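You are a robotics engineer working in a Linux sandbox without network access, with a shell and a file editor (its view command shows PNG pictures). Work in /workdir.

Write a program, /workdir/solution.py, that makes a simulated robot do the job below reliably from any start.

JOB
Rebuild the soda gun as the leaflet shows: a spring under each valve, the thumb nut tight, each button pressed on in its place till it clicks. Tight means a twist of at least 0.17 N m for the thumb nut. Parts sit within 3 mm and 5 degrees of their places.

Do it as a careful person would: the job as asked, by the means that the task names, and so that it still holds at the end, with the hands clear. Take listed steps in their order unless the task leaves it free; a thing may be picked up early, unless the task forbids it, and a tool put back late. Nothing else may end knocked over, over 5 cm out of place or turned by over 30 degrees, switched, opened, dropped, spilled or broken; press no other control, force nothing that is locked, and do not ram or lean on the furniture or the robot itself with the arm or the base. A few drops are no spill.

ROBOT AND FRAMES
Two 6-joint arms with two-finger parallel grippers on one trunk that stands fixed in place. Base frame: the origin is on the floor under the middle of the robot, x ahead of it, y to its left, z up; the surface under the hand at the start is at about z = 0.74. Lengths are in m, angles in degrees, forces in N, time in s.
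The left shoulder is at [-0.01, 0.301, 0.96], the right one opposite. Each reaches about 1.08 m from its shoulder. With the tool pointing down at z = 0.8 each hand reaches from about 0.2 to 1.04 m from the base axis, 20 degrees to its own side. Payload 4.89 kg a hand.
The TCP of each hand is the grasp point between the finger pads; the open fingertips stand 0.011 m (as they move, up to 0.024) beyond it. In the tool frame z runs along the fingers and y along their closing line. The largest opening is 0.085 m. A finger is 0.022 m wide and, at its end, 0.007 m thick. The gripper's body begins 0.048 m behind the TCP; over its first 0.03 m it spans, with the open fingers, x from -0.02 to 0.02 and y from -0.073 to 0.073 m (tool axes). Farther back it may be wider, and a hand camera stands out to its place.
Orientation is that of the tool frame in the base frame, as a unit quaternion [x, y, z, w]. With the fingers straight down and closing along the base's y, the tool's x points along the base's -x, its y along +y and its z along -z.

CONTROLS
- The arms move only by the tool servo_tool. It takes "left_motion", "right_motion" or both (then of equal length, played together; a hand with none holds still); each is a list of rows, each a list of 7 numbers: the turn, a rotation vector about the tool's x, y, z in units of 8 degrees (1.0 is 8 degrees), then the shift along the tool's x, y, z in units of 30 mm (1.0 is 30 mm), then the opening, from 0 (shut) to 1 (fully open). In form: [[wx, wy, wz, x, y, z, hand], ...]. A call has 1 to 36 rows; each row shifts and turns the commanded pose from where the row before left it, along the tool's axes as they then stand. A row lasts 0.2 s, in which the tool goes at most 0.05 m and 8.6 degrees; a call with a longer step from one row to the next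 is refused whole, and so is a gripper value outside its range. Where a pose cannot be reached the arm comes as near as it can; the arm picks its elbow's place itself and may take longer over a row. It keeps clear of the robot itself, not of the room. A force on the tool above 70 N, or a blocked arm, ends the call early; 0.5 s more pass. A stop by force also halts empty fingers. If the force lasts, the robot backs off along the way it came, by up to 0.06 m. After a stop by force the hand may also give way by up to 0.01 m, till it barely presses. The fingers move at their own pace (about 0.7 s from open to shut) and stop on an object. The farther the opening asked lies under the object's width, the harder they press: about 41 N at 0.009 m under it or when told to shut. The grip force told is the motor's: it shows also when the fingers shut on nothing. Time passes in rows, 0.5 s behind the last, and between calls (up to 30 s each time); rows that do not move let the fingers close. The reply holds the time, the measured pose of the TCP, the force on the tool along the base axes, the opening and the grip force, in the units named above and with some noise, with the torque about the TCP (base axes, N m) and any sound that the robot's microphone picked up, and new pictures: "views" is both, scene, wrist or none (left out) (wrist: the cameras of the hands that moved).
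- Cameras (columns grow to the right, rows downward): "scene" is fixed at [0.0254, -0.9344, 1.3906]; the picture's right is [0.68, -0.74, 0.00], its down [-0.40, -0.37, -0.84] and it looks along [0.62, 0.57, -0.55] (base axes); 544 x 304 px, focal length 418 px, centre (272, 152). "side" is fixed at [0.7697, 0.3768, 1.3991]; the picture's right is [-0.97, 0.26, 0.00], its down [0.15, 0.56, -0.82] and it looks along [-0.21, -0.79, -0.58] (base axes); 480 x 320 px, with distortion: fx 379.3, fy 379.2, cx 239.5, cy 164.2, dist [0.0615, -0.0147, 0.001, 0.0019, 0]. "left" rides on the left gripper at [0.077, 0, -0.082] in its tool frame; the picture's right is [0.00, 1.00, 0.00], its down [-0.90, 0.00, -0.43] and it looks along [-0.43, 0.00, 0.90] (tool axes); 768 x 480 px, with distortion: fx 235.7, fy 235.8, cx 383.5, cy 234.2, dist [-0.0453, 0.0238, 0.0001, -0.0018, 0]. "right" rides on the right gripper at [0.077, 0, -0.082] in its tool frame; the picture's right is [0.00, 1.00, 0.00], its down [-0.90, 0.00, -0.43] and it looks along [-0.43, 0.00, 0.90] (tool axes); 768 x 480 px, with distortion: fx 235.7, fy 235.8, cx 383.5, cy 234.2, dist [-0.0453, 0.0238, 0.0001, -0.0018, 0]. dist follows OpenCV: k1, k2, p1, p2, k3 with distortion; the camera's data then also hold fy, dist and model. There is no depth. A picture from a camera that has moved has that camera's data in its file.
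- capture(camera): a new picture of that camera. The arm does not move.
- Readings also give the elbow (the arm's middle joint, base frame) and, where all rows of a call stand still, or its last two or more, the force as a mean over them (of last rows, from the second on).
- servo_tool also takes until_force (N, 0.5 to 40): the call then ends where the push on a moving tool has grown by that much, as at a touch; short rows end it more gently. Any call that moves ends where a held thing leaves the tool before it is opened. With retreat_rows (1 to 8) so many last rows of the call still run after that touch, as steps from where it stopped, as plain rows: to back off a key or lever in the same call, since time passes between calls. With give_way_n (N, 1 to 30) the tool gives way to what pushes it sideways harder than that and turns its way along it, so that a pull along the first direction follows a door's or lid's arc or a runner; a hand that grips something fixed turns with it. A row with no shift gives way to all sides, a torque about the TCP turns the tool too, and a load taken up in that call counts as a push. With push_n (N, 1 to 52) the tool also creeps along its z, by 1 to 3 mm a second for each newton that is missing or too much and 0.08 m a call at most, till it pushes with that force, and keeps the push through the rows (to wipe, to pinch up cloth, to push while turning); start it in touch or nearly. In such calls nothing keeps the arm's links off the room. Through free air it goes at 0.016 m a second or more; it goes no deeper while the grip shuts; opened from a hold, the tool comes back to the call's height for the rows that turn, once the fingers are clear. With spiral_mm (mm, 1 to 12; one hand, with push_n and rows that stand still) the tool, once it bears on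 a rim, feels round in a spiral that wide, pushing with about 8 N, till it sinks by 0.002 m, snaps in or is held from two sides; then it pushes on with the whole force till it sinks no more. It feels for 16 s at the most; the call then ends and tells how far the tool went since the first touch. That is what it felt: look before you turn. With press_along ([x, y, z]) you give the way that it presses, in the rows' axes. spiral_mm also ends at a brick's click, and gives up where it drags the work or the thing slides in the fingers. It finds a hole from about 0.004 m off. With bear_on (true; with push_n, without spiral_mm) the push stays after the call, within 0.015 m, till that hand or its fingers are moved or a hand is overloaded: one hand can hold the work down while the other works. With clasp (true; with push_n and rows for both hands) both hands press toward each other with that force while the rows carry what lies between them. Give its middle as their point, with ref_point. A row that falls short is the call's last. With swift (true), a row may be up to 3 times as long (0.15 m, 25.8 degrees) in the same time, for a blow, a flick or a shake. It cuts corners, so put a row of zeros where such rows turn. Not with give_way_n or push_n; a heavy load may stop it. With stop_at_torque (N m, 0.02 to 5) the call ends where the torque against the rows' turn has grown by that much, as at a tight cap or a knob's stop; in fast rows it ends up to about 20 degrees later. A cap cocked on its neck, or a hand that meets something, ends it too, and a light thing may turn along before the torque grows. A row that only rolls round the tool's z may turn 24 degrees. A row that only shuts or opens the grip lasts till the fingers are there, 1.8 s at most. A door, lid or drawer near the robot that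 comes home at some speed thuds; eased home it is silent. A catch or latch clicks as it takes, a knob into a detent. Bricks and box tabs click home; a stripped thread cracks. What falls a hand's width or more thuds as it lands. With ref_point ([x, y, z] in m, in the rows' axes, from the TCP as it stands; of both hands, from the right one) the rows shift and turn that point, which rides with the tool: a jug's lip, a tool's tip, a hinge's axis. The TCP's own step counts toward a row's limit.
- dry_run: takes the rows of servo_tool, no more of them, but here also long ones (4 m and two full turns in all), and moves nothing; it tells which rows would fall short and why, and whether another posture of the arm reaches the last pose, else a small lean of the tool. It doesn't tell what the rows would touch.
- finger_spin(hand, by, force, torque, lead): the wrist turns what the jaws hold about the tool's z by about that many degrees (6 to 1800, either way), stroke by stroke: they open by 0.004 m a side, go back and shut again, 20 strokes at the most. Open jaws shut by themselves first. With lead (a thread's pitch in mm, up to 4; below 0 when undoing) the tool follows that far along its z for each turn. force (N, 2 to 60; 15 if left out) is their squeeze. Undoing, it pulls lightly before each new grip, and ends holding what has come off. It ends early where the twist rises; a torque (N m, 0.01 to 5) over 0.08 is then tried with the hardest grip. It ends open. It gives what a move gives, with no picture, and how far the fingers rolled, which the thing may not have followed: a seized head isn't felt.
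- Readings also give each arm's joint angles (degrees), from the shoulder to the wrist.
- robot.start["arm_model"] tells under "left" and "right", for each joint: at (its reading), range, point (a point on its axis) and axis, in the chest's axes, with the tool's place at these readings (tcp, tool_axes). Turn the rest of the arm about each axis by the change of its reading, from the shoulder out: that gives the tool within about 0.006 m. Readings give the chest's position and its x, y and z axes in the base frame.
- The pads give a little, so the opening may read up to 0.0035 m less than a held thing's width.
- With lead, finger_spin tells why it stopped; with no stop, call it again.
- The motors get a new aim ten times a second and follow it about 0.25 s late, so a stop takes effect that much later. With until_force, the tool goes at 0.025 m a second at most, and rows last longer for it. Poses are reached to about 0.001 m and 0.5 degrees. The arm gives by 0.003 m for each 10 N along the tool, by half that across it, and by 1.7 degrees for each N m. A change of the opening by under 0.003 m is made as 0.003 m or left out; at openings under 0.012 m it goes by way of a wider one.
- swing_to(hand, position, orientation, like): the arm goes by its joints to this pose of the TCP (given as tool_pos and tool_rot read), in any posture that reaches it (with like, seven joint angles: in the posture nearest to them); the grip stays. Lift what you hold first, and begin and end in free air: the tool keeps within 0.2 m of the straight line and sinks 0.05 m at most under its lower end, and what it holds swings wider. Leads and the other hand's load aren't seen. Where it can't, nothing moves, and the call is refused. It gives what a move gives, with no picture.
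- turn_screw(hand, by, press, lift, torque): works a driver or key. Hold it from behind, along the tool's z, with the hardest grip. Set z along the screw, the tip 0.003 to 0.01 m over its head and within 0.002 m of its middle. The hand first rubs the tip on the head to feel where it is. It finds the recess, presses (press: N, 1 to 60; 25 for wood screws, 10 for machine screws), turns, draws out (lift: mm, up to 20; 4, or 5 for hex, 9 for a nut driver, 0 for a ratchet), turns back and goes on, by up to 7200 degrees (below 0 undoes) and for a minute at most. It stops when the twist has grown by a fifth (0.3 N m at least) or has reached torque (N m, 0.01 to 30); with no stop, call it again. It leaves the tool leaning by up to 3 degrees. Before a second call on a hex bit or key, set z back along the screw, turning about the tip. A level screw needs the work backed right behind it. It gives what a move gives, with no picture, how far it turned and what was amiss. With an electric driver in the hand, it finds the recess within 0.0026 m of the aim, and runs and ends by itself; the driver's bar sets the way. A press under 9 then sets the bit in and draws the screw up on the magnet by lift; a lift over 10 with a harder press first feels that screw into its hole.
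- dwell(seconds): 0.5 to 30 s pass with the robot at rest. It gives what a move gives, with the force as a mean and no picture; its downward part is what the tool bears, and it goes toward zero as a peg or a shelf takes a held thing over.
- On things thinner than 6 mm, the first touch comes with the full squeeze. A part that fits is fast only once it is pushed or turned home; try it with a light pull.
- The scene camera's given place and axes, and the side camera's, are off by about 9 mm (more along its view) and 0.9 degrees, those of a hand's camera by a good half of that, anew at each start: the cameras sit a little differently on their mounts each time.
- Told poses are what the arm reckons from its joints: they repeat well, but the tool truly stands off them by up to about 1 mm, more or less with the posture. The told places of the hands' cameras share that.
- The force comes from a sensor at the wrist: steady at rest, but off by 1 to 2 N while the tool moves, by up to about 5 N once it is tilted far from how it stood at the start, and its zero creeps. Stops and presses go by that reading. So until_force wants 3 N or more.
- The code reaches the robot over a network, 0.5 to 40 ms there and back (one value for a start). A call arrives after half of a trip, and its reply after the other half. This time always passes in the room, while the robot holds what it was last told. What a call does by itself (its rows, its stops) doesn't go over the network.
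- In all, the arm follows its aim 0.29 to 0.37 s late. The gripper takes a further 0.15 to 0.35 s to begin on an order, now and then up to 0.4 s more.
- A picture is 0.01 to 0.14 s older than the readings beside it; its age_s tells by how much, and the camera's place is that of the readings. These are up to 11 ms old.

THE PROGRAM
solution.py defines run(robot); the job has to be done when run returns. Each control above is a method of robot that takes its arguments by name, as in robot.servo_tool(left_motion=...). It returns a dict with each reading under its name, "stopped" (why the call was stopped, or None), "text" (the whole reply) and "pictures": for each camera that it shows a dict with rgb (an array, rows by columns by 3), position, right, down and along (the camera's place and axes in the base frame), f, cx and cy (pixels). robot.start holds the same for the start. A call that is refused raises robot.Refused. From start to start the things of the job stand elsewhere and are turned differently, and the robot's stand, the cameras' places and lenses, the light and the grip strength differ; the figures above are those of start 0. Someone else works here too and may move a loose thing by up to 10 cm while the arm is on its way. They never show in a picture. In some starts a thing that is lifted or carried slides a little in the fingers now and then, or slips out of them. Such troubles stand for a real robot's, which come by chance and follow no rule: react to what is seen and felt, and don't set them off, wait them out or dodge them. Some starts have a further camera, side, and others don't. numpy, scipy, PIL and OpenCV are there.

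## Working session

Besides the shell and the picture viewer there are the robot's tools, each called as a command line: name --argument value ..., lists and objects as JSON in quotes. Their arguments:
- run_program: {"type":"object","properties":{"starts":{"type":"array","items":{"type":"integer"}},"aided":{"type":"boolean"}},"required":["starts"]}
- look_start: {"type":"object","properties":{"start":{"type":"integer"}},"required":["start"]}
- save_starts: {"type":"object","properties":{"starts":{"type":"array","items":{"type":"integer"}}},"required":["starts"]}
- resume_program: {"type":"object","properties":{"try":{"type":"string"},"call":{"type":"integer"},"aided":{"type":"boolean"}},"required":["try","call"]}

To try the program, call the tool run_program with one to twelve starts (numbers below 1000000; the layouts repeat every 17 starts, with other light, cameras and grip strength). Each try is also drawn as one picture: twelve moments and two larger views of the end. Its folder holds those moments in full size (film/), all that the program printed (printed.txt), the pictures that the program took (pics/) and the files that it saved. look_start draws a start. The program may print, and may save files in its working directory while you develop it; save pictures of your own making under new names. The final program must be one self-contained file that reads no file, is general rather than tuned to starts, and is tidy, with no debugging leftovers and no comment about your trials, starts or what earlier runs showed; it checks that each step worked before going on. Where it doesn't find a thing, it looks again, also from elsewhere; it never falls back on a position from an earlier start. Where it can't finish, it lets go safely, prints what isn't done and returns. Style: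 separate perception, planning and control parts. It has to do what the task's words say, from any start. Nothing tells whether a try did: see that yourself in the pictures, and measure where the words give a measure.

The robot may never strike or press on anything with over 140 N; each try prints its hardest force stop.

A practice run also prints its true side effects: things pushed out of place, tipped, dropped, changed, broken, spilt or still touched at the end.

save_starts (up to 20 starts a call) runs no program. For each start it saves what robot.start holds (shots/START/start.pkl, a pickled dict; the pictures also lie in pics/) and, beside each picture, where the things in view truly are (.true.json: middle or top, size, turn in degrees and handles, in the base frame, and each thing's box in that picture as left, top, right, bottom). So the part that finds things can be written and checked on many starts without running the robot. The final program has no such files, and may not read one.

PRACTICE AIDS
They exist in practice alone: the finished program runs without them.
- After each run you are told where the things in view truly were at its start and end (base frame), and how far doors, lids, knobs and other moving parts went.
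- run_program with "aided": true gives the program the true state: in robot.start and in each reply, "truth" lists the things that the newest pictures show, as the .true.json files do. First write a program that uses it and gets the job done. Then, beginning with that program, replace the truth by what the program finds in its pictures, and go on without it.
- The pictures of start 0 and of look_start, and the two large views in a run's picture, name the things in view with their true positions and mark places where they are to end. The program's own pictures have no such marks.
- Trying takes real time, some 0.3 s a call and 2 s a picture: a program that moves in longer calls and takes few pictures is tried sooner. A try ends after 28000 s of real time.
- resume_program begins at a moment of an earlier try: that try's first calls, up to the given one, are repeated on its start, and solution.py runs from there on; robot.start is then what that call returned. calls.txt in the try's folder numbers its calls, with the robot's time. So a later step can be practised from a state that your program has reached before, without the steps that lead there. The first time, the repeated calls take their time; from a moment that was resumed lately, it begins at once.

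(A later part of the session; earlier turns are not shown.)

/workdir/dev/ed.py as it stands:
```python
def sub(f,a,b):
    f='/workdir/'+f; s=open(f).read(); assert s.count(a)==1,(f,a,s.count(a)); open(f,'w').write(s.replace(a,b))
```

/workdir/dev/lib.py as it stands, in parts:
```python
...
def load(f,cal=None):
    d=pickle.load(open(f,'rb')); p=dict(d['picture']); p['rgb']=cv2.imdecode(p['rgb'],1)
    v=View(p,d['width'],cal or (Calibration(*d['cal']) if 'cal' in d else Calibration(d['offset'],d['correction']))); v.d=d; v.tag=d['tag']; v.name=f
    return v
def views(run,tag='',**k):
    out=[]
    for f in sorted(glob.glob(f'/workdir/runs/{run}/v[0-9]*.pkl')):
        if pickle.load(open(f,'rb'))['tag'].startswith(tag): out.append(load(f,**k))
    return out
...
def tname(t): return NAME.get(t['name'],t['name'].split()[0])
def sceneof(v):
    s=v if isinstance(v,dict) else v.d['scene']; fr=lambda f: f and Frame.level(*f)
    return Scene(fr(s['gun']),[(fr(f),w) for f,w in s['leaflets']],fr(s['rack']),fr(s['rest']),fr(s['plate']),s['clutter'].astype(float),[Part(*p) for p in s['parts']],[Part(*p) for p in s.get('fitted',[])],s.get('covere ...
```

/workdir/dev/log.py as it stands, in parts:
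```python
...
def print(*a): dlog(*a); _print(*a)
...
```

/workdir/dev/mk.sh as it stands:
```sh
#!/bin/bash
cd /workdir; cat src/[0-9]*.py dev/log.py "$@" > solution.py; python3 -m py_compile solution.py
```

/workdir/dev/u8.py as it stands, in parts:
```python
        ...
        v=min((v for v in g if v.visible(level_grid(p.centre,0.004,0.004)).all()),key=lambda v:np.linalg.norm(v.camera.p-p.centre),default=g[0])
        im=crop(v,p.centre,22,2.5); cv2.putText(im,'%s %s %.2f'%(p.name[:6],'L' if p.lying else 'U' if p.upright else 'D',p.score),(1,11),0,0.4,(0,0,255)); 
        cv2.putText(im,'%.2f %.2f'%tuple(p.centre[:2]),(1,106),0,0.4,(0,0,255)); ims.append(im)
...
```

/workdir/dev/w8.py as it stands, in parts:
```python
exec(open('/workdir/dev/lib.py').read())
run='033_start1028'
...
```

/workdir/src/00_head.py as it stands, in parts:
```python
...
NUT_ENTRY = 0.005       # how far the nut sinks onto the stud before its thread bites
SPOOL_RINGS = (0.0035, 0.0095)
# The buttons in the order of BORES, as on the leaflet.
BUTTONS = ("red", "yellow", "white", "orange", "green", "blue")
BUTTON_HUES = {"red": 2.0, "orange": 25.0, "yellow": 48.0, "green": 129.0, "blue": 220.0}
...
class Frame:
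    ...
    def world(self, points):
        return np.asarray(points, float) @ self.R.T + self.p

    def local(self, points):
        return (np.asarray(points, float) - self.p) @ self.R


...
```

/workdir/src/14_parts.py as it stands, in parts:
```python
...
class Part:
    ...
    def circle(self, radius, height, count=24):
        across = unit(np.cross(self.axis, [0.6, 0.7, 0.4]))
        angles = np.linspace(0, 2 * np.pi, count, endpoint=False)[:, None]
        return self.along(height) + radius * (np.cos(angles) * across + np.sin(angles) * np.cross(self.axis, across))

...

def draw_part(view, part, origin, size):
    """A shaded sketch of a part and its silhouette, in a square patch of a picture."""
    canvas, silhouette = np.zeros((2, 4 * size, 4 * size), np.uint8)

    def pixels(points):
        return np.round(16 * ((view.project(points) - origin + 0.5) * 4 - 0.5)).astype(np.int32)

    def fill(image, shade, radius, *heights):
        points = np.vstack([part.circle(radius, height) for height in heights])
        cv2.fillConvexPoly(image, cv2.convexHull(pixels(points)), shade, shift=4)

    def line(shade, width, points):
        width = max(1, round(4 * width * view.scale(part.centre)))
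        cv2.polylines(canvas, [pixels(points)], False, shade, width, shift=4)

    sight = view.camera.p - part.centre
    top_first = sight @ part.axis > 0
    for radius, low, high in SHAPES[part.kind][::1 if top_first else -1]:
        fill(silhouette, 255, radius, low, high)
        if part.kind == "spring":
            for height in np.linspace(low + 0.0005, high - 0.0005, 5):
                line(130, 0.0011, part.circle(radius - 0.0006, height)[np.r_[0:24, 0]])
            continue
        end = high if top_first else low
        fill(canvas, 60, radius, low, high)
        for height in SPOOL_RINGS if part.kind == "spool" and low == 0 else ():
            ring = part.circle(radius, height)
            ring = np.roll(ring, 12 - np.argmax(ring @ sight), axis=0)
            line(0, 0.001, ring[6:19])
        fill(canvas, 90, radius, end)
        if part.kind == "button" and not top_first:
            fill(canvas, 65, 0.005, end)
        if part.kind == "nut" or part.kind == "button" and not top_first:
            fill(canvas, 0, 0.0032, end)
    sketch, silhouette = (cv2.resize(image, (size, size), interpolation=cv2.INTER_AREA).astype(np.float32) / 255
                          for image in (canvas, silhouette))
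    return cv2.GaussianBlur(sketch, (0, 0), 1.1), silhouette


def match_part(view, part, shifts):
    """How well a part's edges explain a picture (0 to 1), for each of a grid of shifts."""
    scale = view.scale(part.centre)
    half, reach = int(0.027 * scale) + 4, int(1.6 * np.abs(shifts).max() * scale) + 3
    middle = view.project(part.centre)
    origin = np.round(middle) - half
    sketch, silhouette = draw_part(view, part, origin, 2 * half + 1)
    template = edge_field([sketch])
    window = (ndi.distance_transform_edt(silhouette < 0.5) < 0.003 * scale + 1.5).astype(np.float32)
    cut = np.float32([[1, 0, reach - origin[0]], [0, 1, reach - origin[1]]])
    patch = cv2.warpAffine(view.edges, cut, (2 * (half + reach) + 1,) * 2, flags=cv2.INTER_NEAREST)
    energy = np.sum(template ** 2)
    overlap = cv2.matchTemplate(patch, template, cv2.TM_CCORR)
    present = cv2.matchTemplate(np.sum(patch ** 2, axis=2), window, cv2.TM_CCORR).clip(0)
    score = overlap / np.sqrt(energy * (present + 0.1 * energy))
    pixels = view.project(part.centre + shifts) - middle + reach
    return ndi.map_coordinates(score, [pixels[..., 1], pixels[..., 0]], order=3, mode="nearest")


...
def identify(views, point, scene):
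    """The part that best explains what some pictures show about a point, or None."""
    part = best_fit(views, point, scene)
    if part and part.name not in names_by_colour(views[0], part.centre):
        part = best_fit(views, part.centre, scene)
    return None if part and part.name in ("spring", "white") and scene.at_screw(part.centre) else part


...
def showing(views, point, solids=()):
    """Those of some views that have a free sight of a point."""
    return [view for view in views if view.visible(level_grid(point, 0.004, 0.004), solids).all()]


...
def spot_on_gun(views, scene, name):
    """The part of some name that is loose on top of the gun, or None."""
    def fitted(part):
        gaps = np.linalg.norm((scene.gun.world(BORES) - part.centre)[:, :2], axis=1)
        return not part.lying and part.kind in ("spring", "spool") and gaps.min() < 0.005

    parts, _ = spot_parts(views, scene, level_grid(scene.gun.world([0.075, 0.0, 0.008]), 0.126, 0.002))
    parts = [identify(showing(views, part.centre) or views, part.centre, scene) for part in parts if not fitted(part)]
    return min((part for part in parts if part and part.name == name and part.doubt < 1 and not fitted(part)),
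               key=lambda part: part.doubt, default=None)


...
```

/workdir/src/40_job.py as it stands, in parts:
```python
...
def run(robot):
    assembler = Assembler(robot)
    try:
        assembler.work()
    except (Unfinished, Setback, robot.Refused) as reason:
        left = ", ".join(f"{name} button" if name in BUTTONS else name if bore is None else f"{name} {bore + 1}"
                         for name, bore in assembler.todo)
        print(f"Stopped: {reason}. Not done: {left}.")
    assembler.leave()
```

View /tmp/a.png

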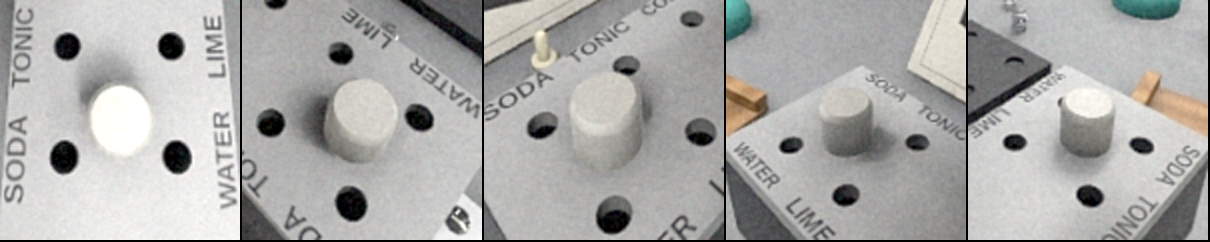

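```bash
cd /workdir; cat > dev/w9.py <<'E'
exec(open('/workdir/dev/lib.py').read())
src=open('/workdir/src/14_parts.py').read()
body=src[src.index('def draw_part'):src.index('def match_part')]
old=draw_part
def variant(ch,r):
    g=dict(globals())
    b=body.replace('''        fill(canvas, 60, radius, low, high)
''','''        if part.kind == "button":
            pts = np.vstack([part.circle(radius, 0), part.circle(radius, high - %f), part.circle(%f, high)])
            cv2.fillConvexPoly(canvas, cv2.convexHull(pixels(pts)), 60, shift=4)
            radius = %f if top_first else radius
        else:
            fill(canvas, 60, radius, low, high)
'''%(ch,r,r))
    exec(b,g); return g['draw_part']
V=[old,variant(0.001,0.007),variant(0.0015,0.007),variant(0.001,0.0073)]
def groups(run):
    vs=views(run,'inspect'); out=[]
    for v in vs:
        if out and out[-1][0].tag==v.tag and len(out[-1])<5: out[-1].append(v)
        else: out.append([v])
    return out
for run in sys.argv[1:]:
  for w in groups(run):
    name=w[0].tag.split()[1]; P=np.array(list(map(float,w[0].tag.split()[2:])))
    if name not in BUTTONS or (name!='white' and len(w)==1 and np.random.rand()<0.7): continue
    tr=[t for v in w for t in v.d['truth'] or [] if tname(t)==name and np.linalg.norm(np.array(t['centre'])-P)<0.012]
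    sc=sceneof(w[0]); out=[]
    for draw_part in V:
        a=identify(w,P,sc); out.append(a and '%s %s %.2f'%(a.name[:3],'L' if a.lying else 'U' if a.upright else 'D',a.score))
    print(run[-4:],w[0].name[-8:-4],len(w),name,[t['tilt'] for t in tr[:1]],out,flush=True)
E
(python3 dev/w9.py 033_start1020 033_start1021 033_start1024 033_start1025 > /tmp/w9a 2>&1 &  python3 dev/w9.py 033_start1028 033_start1032 033_start1033 033_start1035 > /tmp/w9b 2>&1; wait); cat /tmp/w9a /tmp/w9b | cut -c1-150
```

```text
1020 0443 1 white [0] ['whi U 0.75', 'whi U 0.85', 'whi U 0.85', 'whi U 0.83']
1020 0465 5 white [0] ['whi U 0.73', 'whi U 0.73', 'whi U 0.73', 'whi U 0.74']
1021 0277 1 green [] ['gre U 0.78', 'gre U 0.86', 'gre U 0.86', 'gre U 0.84']
1021 0317 5 green [] ['gre U 0.78', 'gre U 0.79', 'gre U 0.79', 'gre U 0.79']
1021 0338 1 white [0] ['whi U 0.70', 'whi U 0.78', 'whi U 0.79', 'whi U 0.77']
1021 0359 5 white [0] ['whi U 0.58', 'whi U 0.59', 'whi U 0.59', 'whi U 0.59']
1024 0287 1 red [0] ['red U 0.78', 'red U 0.86', 'red U 0.86', 'red U 0.84']
1024 0328 5 red [0] ['red U 0.73', 'red U 0.77', 'red U 0.77', 'red U 0.77']
1024 0348 1 white [0] ['whi U 0.70', 'whi U 0.81', 'whi U 0.81', 'whi U 0.79']
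1024 0401 5 white [180] ['whi D 0.74', 'whi D 0.75', 'whi D 0.75', 'whi D 0.75']
1024 0420 5 white [180] ['whi D 0.68', 'whi D 0.68', 'whi D 0.67', 'whi D 0.68']
1024 0438 5 white [87] ['whi L 0.61', 'whi L 0.62', 'whi L 0.62', 'whi L 0.62']
1024 0457 5 white [0] ['whi U 0.54', 'whi U 0.60', 'whi U 0.61', 'whi U 0.60']
1025 0332 1 white [0] ['whi U 0.81', 'whi U 0.86', 'whi U 0.86', 'whi U 0.85']
1025 0353 5 white [0] ['whi U 0.74', 'whi U 0.72', 'whi U 0.72', 'whi U 0.73']
1028 0279 1 white [0] ['whi U 0.75', 'whi U 0.84', 'whi U 0.84', 'whi U 0.82']
1028 0300 5 white [] ['whi U 0.30', 'whi U 0.30', 'whi U 0.29', 'whi U 0.29']
1028 0330 5 white [] ['whi U 0.41', 'whi U 0.41', 'whi U 0.41', 'whi U 0.41']
1028 0372 1 white [] ['whi U 0.36', 'whi U 0.36', 'whi U 0.36', 'whi U 0.35']
1028 0374 5 white [] ['whi U 0.29', 'whi U 0.30', 'whi U 0.29', 'whi U 0.29']
1028 0385 5 white [] ['spr U 0.44', 'spr U 0.44', 'spr U 0.44', 'spr U 0.44']
1028 0395 5 white [] ['spr U 0.44', 'spr U 0.44', 'spr U 0.44', 'spr U 0.44']
1028 0407 1 white [] ['whi U 0.37', 'whi U 0.36', 'whi U 0.36', 'whi U 0.36']
1028 0409 5 white [] ['whi L 0.47', 'whi L 0.45', 'whi L 0.44', 'whi L 0.45']
1028 0475 5 white [] ['yel U 0.48', 'yel U 0.46', 'yel U 0.45', 'yel U 0.45']
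1028 0487 5 white [] ['whi L 0.44', 'whi L 0.43', 'whi L 0.43', 'whi L 0.43']
1028 0498 1 white [] ['whi L 0.41', 'whi L 0.39', 'whi L 0.39', 'whi U 0.41']
1028 0532 5 white [] ['spr U 0.41', 'spr U 0.41', 'spr U 0.41', 'spr U 0.41']
1028 0542 5 white [] ['whi U 0.43', 'whi U 0.43', 'whi U 0.42', 'whi U 0.42']
1028 0553 1 white [] ['whi U 0.37', 'whi U 0.36', 'whi D 0.38', 'whi U 0.36']
1028 0555 1 white [] ['whi U 0.34', 'whi U 0.33', 'whi U 0.34', 'whi U 0.34']
1032 0350 5 blue [] ['blu L 0.71', 'blu L 0.72', 'blu L 0.72', 'blu L 0.72']
1032 0370 5 blue [] ['blu L 0.70', 'blu L 0.72', 'blu L 0.72', 'blu L 0.71']
1032 0389 5 blue [] ['blu U 0.78', 'blu U 0.84', 'blu U 0.84', 'blu U 0.83']
1032 0409 1 white [0] ['whi U 0.73', 'whi U 0.82', 'whi U 0.82', 'whi U 0.80']
1032 0430 5 white [] ['whi U 0.30', 'whi U 0.30', 'whi U 0.30', 'whi U 0.30']
1032 0473 5 white [0] ['whi U 0.74', 'whi U 0.75', 'whi U 0.74', 'whi U 0.75']
1033 0207 5 orange [] ['ora U 0.81', 'ora U 0.84', 'ora U 0.85', 'ora U 0.84']
1033 0227 5 orange [] ['ora U 0.75', 'ora U 0.81', 'ora U 0.82', 'ora U 0.80']
1033 0308 1 white [0] ['whi U 0.70', 'whi U 0.83', 'whi U 0.83', 'whi U 0.80']
1033 0320 5 white [0] ['whi U 0.58', 'whi U 0.65', 'whi U 0.65', 'whi U 0.64']
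1033 0350 5 white [0] ['whi U 0.72', 'whi U 0.73', 'whi U 0.72', 'whi U 0.73']
1033 0380 5 yellow [0] ['yel U 0.75', 'yel U 0.81', 'yel U 0.81', 'yel U 0.80']
1033 0410 5 yellow [] ['whi L 0.42', 'whi L 0.41', 'whi L 0.41', 'whi L 0.41']
1033 0451 5 yellow [0] ['yel U 0.76', 'yel U 0.79', 'yel U 0.79', 'yel U 0.79']
1035 0289 1 white [0] ['whi U 0.72', 'whi U 0.82', 'whi U 0.82', 'whi U 0.80']
1035 0310 5 white [0] ['whi U 0.72', 'whi U 0.73', 'whi U 0.72', 'whi U 0.73']
```

```bash
cd /workdir; rm -rf /tmp/src_033; cp -r src /tmp/src_033; cat > /tmp/e.py <<'E'
exec(open('/workdir/dev/ed.py').read())
f='src/14_parts.py'
sub('src/00_head.py','''SPOOL_RINGS = (0.0035, 0.0095)
''','''SPOOL_RINGS = (0.0035, 0.0095)
BUTTON_CHAMFER = 0.001
''')
sub(f,'''    def fill(image, shade, radius, *heights):
        points = np.vstack([part.circle(radius, height) for height in heights])
''','''    def fill(image, shade, *circles):
        points = np.vstack([part.circle(*circle) for circle in circles])
''')
sub(f,'''    top_first = sight @ part.axis > 0
''','''    top_first = sight @ part.axis > 0
    chamfer = BUTTON_CHAMFER * (part.kind == "button")
''')
sub(f,'''        fill(silhouette, 255, radius, low, high)
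''','''        foot, shoulder, top = (radius, low), (radius, high - chamfer), (radius - chamfer, high)
        fill(silhouette, 255, foot, shoulder, top)
''')
sub(f,'''        end = high if top_first else low
        fill(canvas, 60, radius, low, high)
''','''        fill(canvas, 60, foot, shoulder, top)
''')
sub(f,'''        fill(canvas, 90, radius, end)
''','''        fill(canvas, 90, top if top_first else foot)
''')
sub(f,'fill(canvas, 65, 0.005, end)','fill(canvas, 65, (0.005, low))')
sub(f,'fill(canvas, 0, 0.0032, end)','fill(canvas, 0, (0.0032, high if top_first else low))')
sub(f,'''    """The part of some name that is loose on top of the gun, or None."""''','''    """The part of some name that is loose on top of the gun, or None.

    The white button does not stand out from the plate, so it is tried all over it.
    """''')
sub(f,'''    parts = [identify(showing(views, part.centre) or views, part.centre, scene) for part in parts if not fitted(part)]
''','''    points = [part.centre for part in parts if not fitted(part)]
    if name == "white":
        points += [scene.gun.world([x, y, 0.012]) for x in np.arange(-0.03, 0.07, 0.018) for y in (-0.018, 0.0, 0.018)]
    parts = [identify(showing(views, point) or views, point, scene) for point in points]
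''')
E
python3 /tmp/e.py; cat dev/z8.py | head -30; cat dev/z2.py | head -40
cat > dev/w10.py <<'E'
exec(open('/workdir/dev/lib.py').read())
import time
for run in sys.argv[1:]:
    vs=views(run,'look_for')
    for k in range(0,len(vs)-4,5):
        w=vs[k:k+5]; sc=sceneof(w[-1])
        if not sc.covered: continue
        t=time.time(); r=spot_on_gun(w,sc,'white')
        tr=[sc.gun.local(t['centre']).round(3) for v in w for t in v.d['truth'] or [] if 'white' in t['name']][:1]
        print(run,w[0].name[-8:-4],[p.name for p in sc.fitted if p.kind=='button'],tr,r and (sc.gun.local(r.centre),r.axis.round(1),round(r.score,2)),'%.0fs'%(time.time()-t),flush=True)
E
(python3 dev/w10.py $(ls runs | grep "^033") > /tmp/a1 2>&1 & python3 dev/w10.py $(ls runs | grep "^031\|^028") > /tmp/a2 2>&1; wait); cat /tmp/a1 /tmp/a2 | cut -c1-200
```

```text
import sys,os
src=open('/workdir/dev/lib.py').read(); Gs=[]
for w in('/tmp/src_031/','/workdir/src/'):
    G={}; exec(src.replace('/workdir/src/',w),G); Gs.append(G)
import numpy as np,re,glob,pickle
for run in sorted(r for r in os.listdir('/workdir/runs') if r[:3] in('025','026','028','031')):
    last=[]
    for l in open(f'/workdir/runs/{run}/log.txt'):
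        m=re.match(r'\s+#(\d+) look (\S+)',l)
        if m: last.append(int(m[1]))
        if l.startswith('> spot_on_gun'):
            print(run,last[-5],l.strip())
            for G in Gs:
                vs=[G['load'](f'/workdir/runs/{run}/v{n:04d}.pkl') for n in last[-5:]]; sc=G['sceneof'](vs[-1]); o=[]
                sp=G['spot_parts']; memo={}
                def sp2(*a):
                    if not memo: memo[0]=sp(*a)
                    return memo[0]
                G['spot_parts']=sp2
                for name in {p.name for p in sp2(vs,sc,G['level_grid'](sc.gun.world([0.075 if G is Gs[1] else 0.015,0,0.008]),0.126 if G is Gs[1] else 0.07,0.002))[0]}:
                    p=G['spot_on_gun'](vs,sc,name)
                    if p: o.append('%s%s%s %.2f'%(name,sc.gun.local(p.centre).round(3),'L' if p.lying else '',p.score))
                G['spot_parts']=sp
                print('     ',sorted(o),flush=True)
import sys,os
from multiprocessing import Pool
src=open('/workdir/dev/lib.py').read()
def job(a):
    run,which=a; G={}
    exec(src.replace('/workdir/src/',which) ,G)
    np=G['np']; fs=sorted(G['glob'].glob(f'/workdir/runs/{run}/v[0-9]*.pkl'))
    tags=[G['pickle'].load(open(f,'rb'))['tag'] for f in fs]
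    groups=[]; cur=[]
    for k,(f,t) in enumerate(zip(fs,tags)):
        if t=='survey': cur.append(f)
        if cur and (t!='survey' or k==len(fs)-1): groups.append((cur,f)); cur=[]
    out=[]
    for cur,nxt in groups[:3]:
        vs=[G['load'](f) for f in cur]; sc=G['sceneof'](G['load'](nxt)); sc.parts=[]
        grid=G['level_grid']([sc.gun.p[0]-0.06,sc.gun.p[1]-0.07,0.747],0.46,0.002)
        sc.clutter=G['find_clutter'](vs,sc,grid)
        parts,seen=G['spot_parts'](vs,sc,grid)
        near=int((np.abs(sc.gun.local(sc.clutter)[:,1])<0.12).sum())
        out.append((cur[0][-8:-4],len(sc.clutter),near,[(p.name,sc.gun.local(p.centre),p.lying,p.score,p.doubt,sc.misleading(p.centre)) for p in parts]))
    return out
runs=sorted(r for r in os.listdir('/workdir/runs') if r.startswith(sys.argv[1]))
import numpy as np
np.set_printoptions(precision=3,suppress=True)
with Pool(2) as P: R=P.map(job,[(r,w) for r in runs for w in('/tmp/src_031/','/workdir/src/')],1)
for k,r in enumerate(runs):
    for o,n in zip(R[2*k],R[2*k+1]):
        print(r,o[0],'clutter',o[1],n[1],'near',o[2],n[2],'parts',len(o[3]),len(n[3]))
        for sign,a,b in(('-',o[3],n[3]),('+',n[3],o[3])):
            for p in a:
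                if not any(q[0]==p[0] and np.linalg.norm(q[1]-p[1])<0.004 for q in b): print('    ',sign,p[0],p[1],'lying' if p[2] else '','%.2f doubt %.2f'%p[3:5],'misl' if p[5] else '')
033_start1021 0288 [] [array([ 0.005, -0.263, -0.078])] None 11s
033_start1021 0349 [] [array([-0.002, -0.009,  0.013])] (array([-0.0014, -0.0086,  0.0125]), array([0., 0., 1.]), 0.56) 16s
033_start1024 0298 [] [array([ 0.126,  0.099, -0.078])] None 10s
033_start1024 0359 [] [array([-0.148,  0.047, -0.074])] None 9s
033_start1025 0343 [] [array([ 0.163, -0.004,  0.005])] (array([ 0.164 , -0.0038,  0.004 ]), array([0., 0., 1.]), 0.72) 23s
033_start1025 0383 [] [array([ 0.102, -0.3  , -0.078])] None 24s
033_start1027 0254 [] [array([-0.163,  0.007, -0.074])] None 10s
033_start1028 0290 [] [array([-0.018,  0.   ,  0.013])] (array([-0.0173,  0.0003,  0.0125]), array([0., 0., 1.]), 0.55) 16s
033_start1032 0290 [] [array([ 0.348, -0.176, -0.078])] (array([ 0.1665, -0.009 ,  0.004 ]), array([0., 0., 1.]), 0.49) 10s
033_start1032 0420 [] [array([-0.155, -0.014, -0.074])] (array([ 0.1667, -0.0092,  0.004 ]), array([0., 0., 1.]), 0.5) 10s
033_start1035 0227 [] [array([ 0.16 , -0.181, -0.078])] None 11s
033_start1035 0300 [] [array([0.156, 0.001, 0.005])] (array([0.1557, 0.0006, 0.004 ]), array([0., 0., 1.]), 0.77) 12s
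031_start5100 0391 ['red', 'yellow', 'white', 'orange'] [] (array([-0.0259,  0.0145,  0.0125]), array([0., 0., 1.]), 0.58) 50s
031_start5104 0442 ['red', 'yellow', 'white', 'orange', 'green'] [] (array([-0.0263,  0.0146,  0.0125]), array([0., 0., 1.]), 0.6) 61s
```

```bash
cd /workdir; sed -i "s#/tmp/src_031/#/tmp/src_033/#" dev/z2.py; cat > dev/w11.py <<'E'
import sys,os
from multiprocessing import Pool
src=open('/workdir/dev/lib.py').read()
def job(run):
    Gs=[]
    for w in('/tmp/src_033/','/workdir/src/'):
        G={}; exec(src.replace('/workdir/src/',w),G); Gs.append(G)
    np=G['np']; fs=sorted(G['glob'].glob(f'/workdir/runs/{run}/v[0-9]*.pkl'))
    tags=[G['pickle'].load(open(f,'rb'))['tag'] for f in fs]; groups=[]
    for f,t in zip(fs,tags):
        if not t.startswith('inspect'): continue
        if groups and groups[-1][0]==t and len(groups[-1][1])<5: groups[-1][1].append(f)
        else: groups.append((t,[f]))
    out=[]
    for t,g in groups:
        P=np.array(list(map(float,t.split()[2:]))); r=[]
        for G in Gs:
            vs=[G['load'](f) for f in g]; p=G['identify'](vs,P,G['sceneof'](vs[0]))
            r.append(p and (p.name,p.centre,p.axis,p.score,p.doubt))
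        out.append((run,g[0][-8:-4],len(g),t.split()[1],*r))
    return out
runs=sorted(r for r in os.listdir('/workdir/runs') if r.startswith(tuple(sys.argv[1:])))
import numpy as np
np.set_printoptions(precision=4,suppress=True)
with Pool(2) as P: R=sum(P.map(job,runs,1),[])
D=[]
for run,n,k,name,a,b in R:
    if not a and not b: continue
    if not a or not b or a[0]!=b[0] or abs(a[2]@b[2])<0.98 or (a[4]<1)!=(b[4]<1) or np.linalg.norm(a[1]-b[1])>0.0005 or (a[0]!='spring' and a[2]@b[2]<0): print(run,n,k,name,a,b)
    elif a[0] not in('spring','spool','nut'): D.append([*(b[1]-a[1])[:2]*1e3,b[3]-a[3]])
print(len(R),np.mean(D,0),np.std(D,0))
E
timeout 560 python3 dev/w11.py 031 | cut -c1-330
```

```text
031_start5102 0240 1 spring ('white', array([ 0.7731, -0.2321,  0.752 ]), array([0., 0., 1.]), 0.32526224851608276, 1.6736887574195862) ('white', array([ 0.7722, -0.2391,  0.752 ]), array([0., 0., 1.]), 0.3460445702075958, 1.569777148962021)
031_start5102 0362 1 spring ('white', array([ 0.782 , -0.2602,  0.752 ]), array([0., 0., 1.]), 0.2869971990585327, 1.8650140047073365) ('white', array([ 0.7818, -0.2574,  0.752 ]), array([0., 0., 1.]), 0.31644150614738464, 1.7177924692630768)
031_start5104 0328 5 white ('white', array([0.5505, 0.0871, 0.747 ]), array([0., 0., 1.]), 0.42760220781596553, 1.1619889609201723) ('white', array([0.5509, 0.0867, 0.747 ]), array([0., 0., 1.]), 0.43699339565058104, 1.115033021747095)
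031_start5106 0295 5 yellow ('yellow', array([0.6378, 0.1065, 0.747 ]), array([-0., -0., -1.]), 0.4837306386358649, 1.726683508525844) ('yellow', array([0.6384, 0.1065, 0.747 ]), array([-0., -0., -1.]), 0.48643618748489803, 1.709773828219387)
031_start5109 0225 1 red ('white', array([ 0.648 , -0.5575,  0.747 ]), array([0., 0., 1.]), 0.052246227860450745, 3.038768860697746) ('white', array([ 0.6475, -0.5568,  0.747 ]), array([0., 0., 1.]), 0.053793765604496, 3.03103117197752)
031_start5111 0292 1 green ('white', array([ 0.497 , -0.4793,  0.747 ]), array([0., 0., 1.]), 0.2511037588119507, 2.0444812059402464) ('white', array([ 0.4963, -0.4758,  0.747 ]), array([0., 0., 1.]), 0.24928058683872223, 2.0535970658063887)
252 [-0.0244 -0.0006  0.0611] [0.0984 0.0668 0.0215]
```

```bash
cd /workdir; cat > /tmp/e.py <<'E'
exec(open('/workdir/dev/ed.py').read())
sub('src/40_job.py','    except (Unfinished, Setback, robot.Refused) as reason:\n','    except Exception as reason:     # whatever it is, the hand has to let go and leave\n')
E
python3 /tmp/e.py; dev/mk.sh; awk 'length>120{print FILENAME": "FNR}' src/*.py; rm -rf /tmp/src_034; cp -r src /tmp/src_034; (nice -n 19 python3 dev/z2.py 031 > /tmp/z2.out 2>&1 &)
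```

```text
(no output)
```

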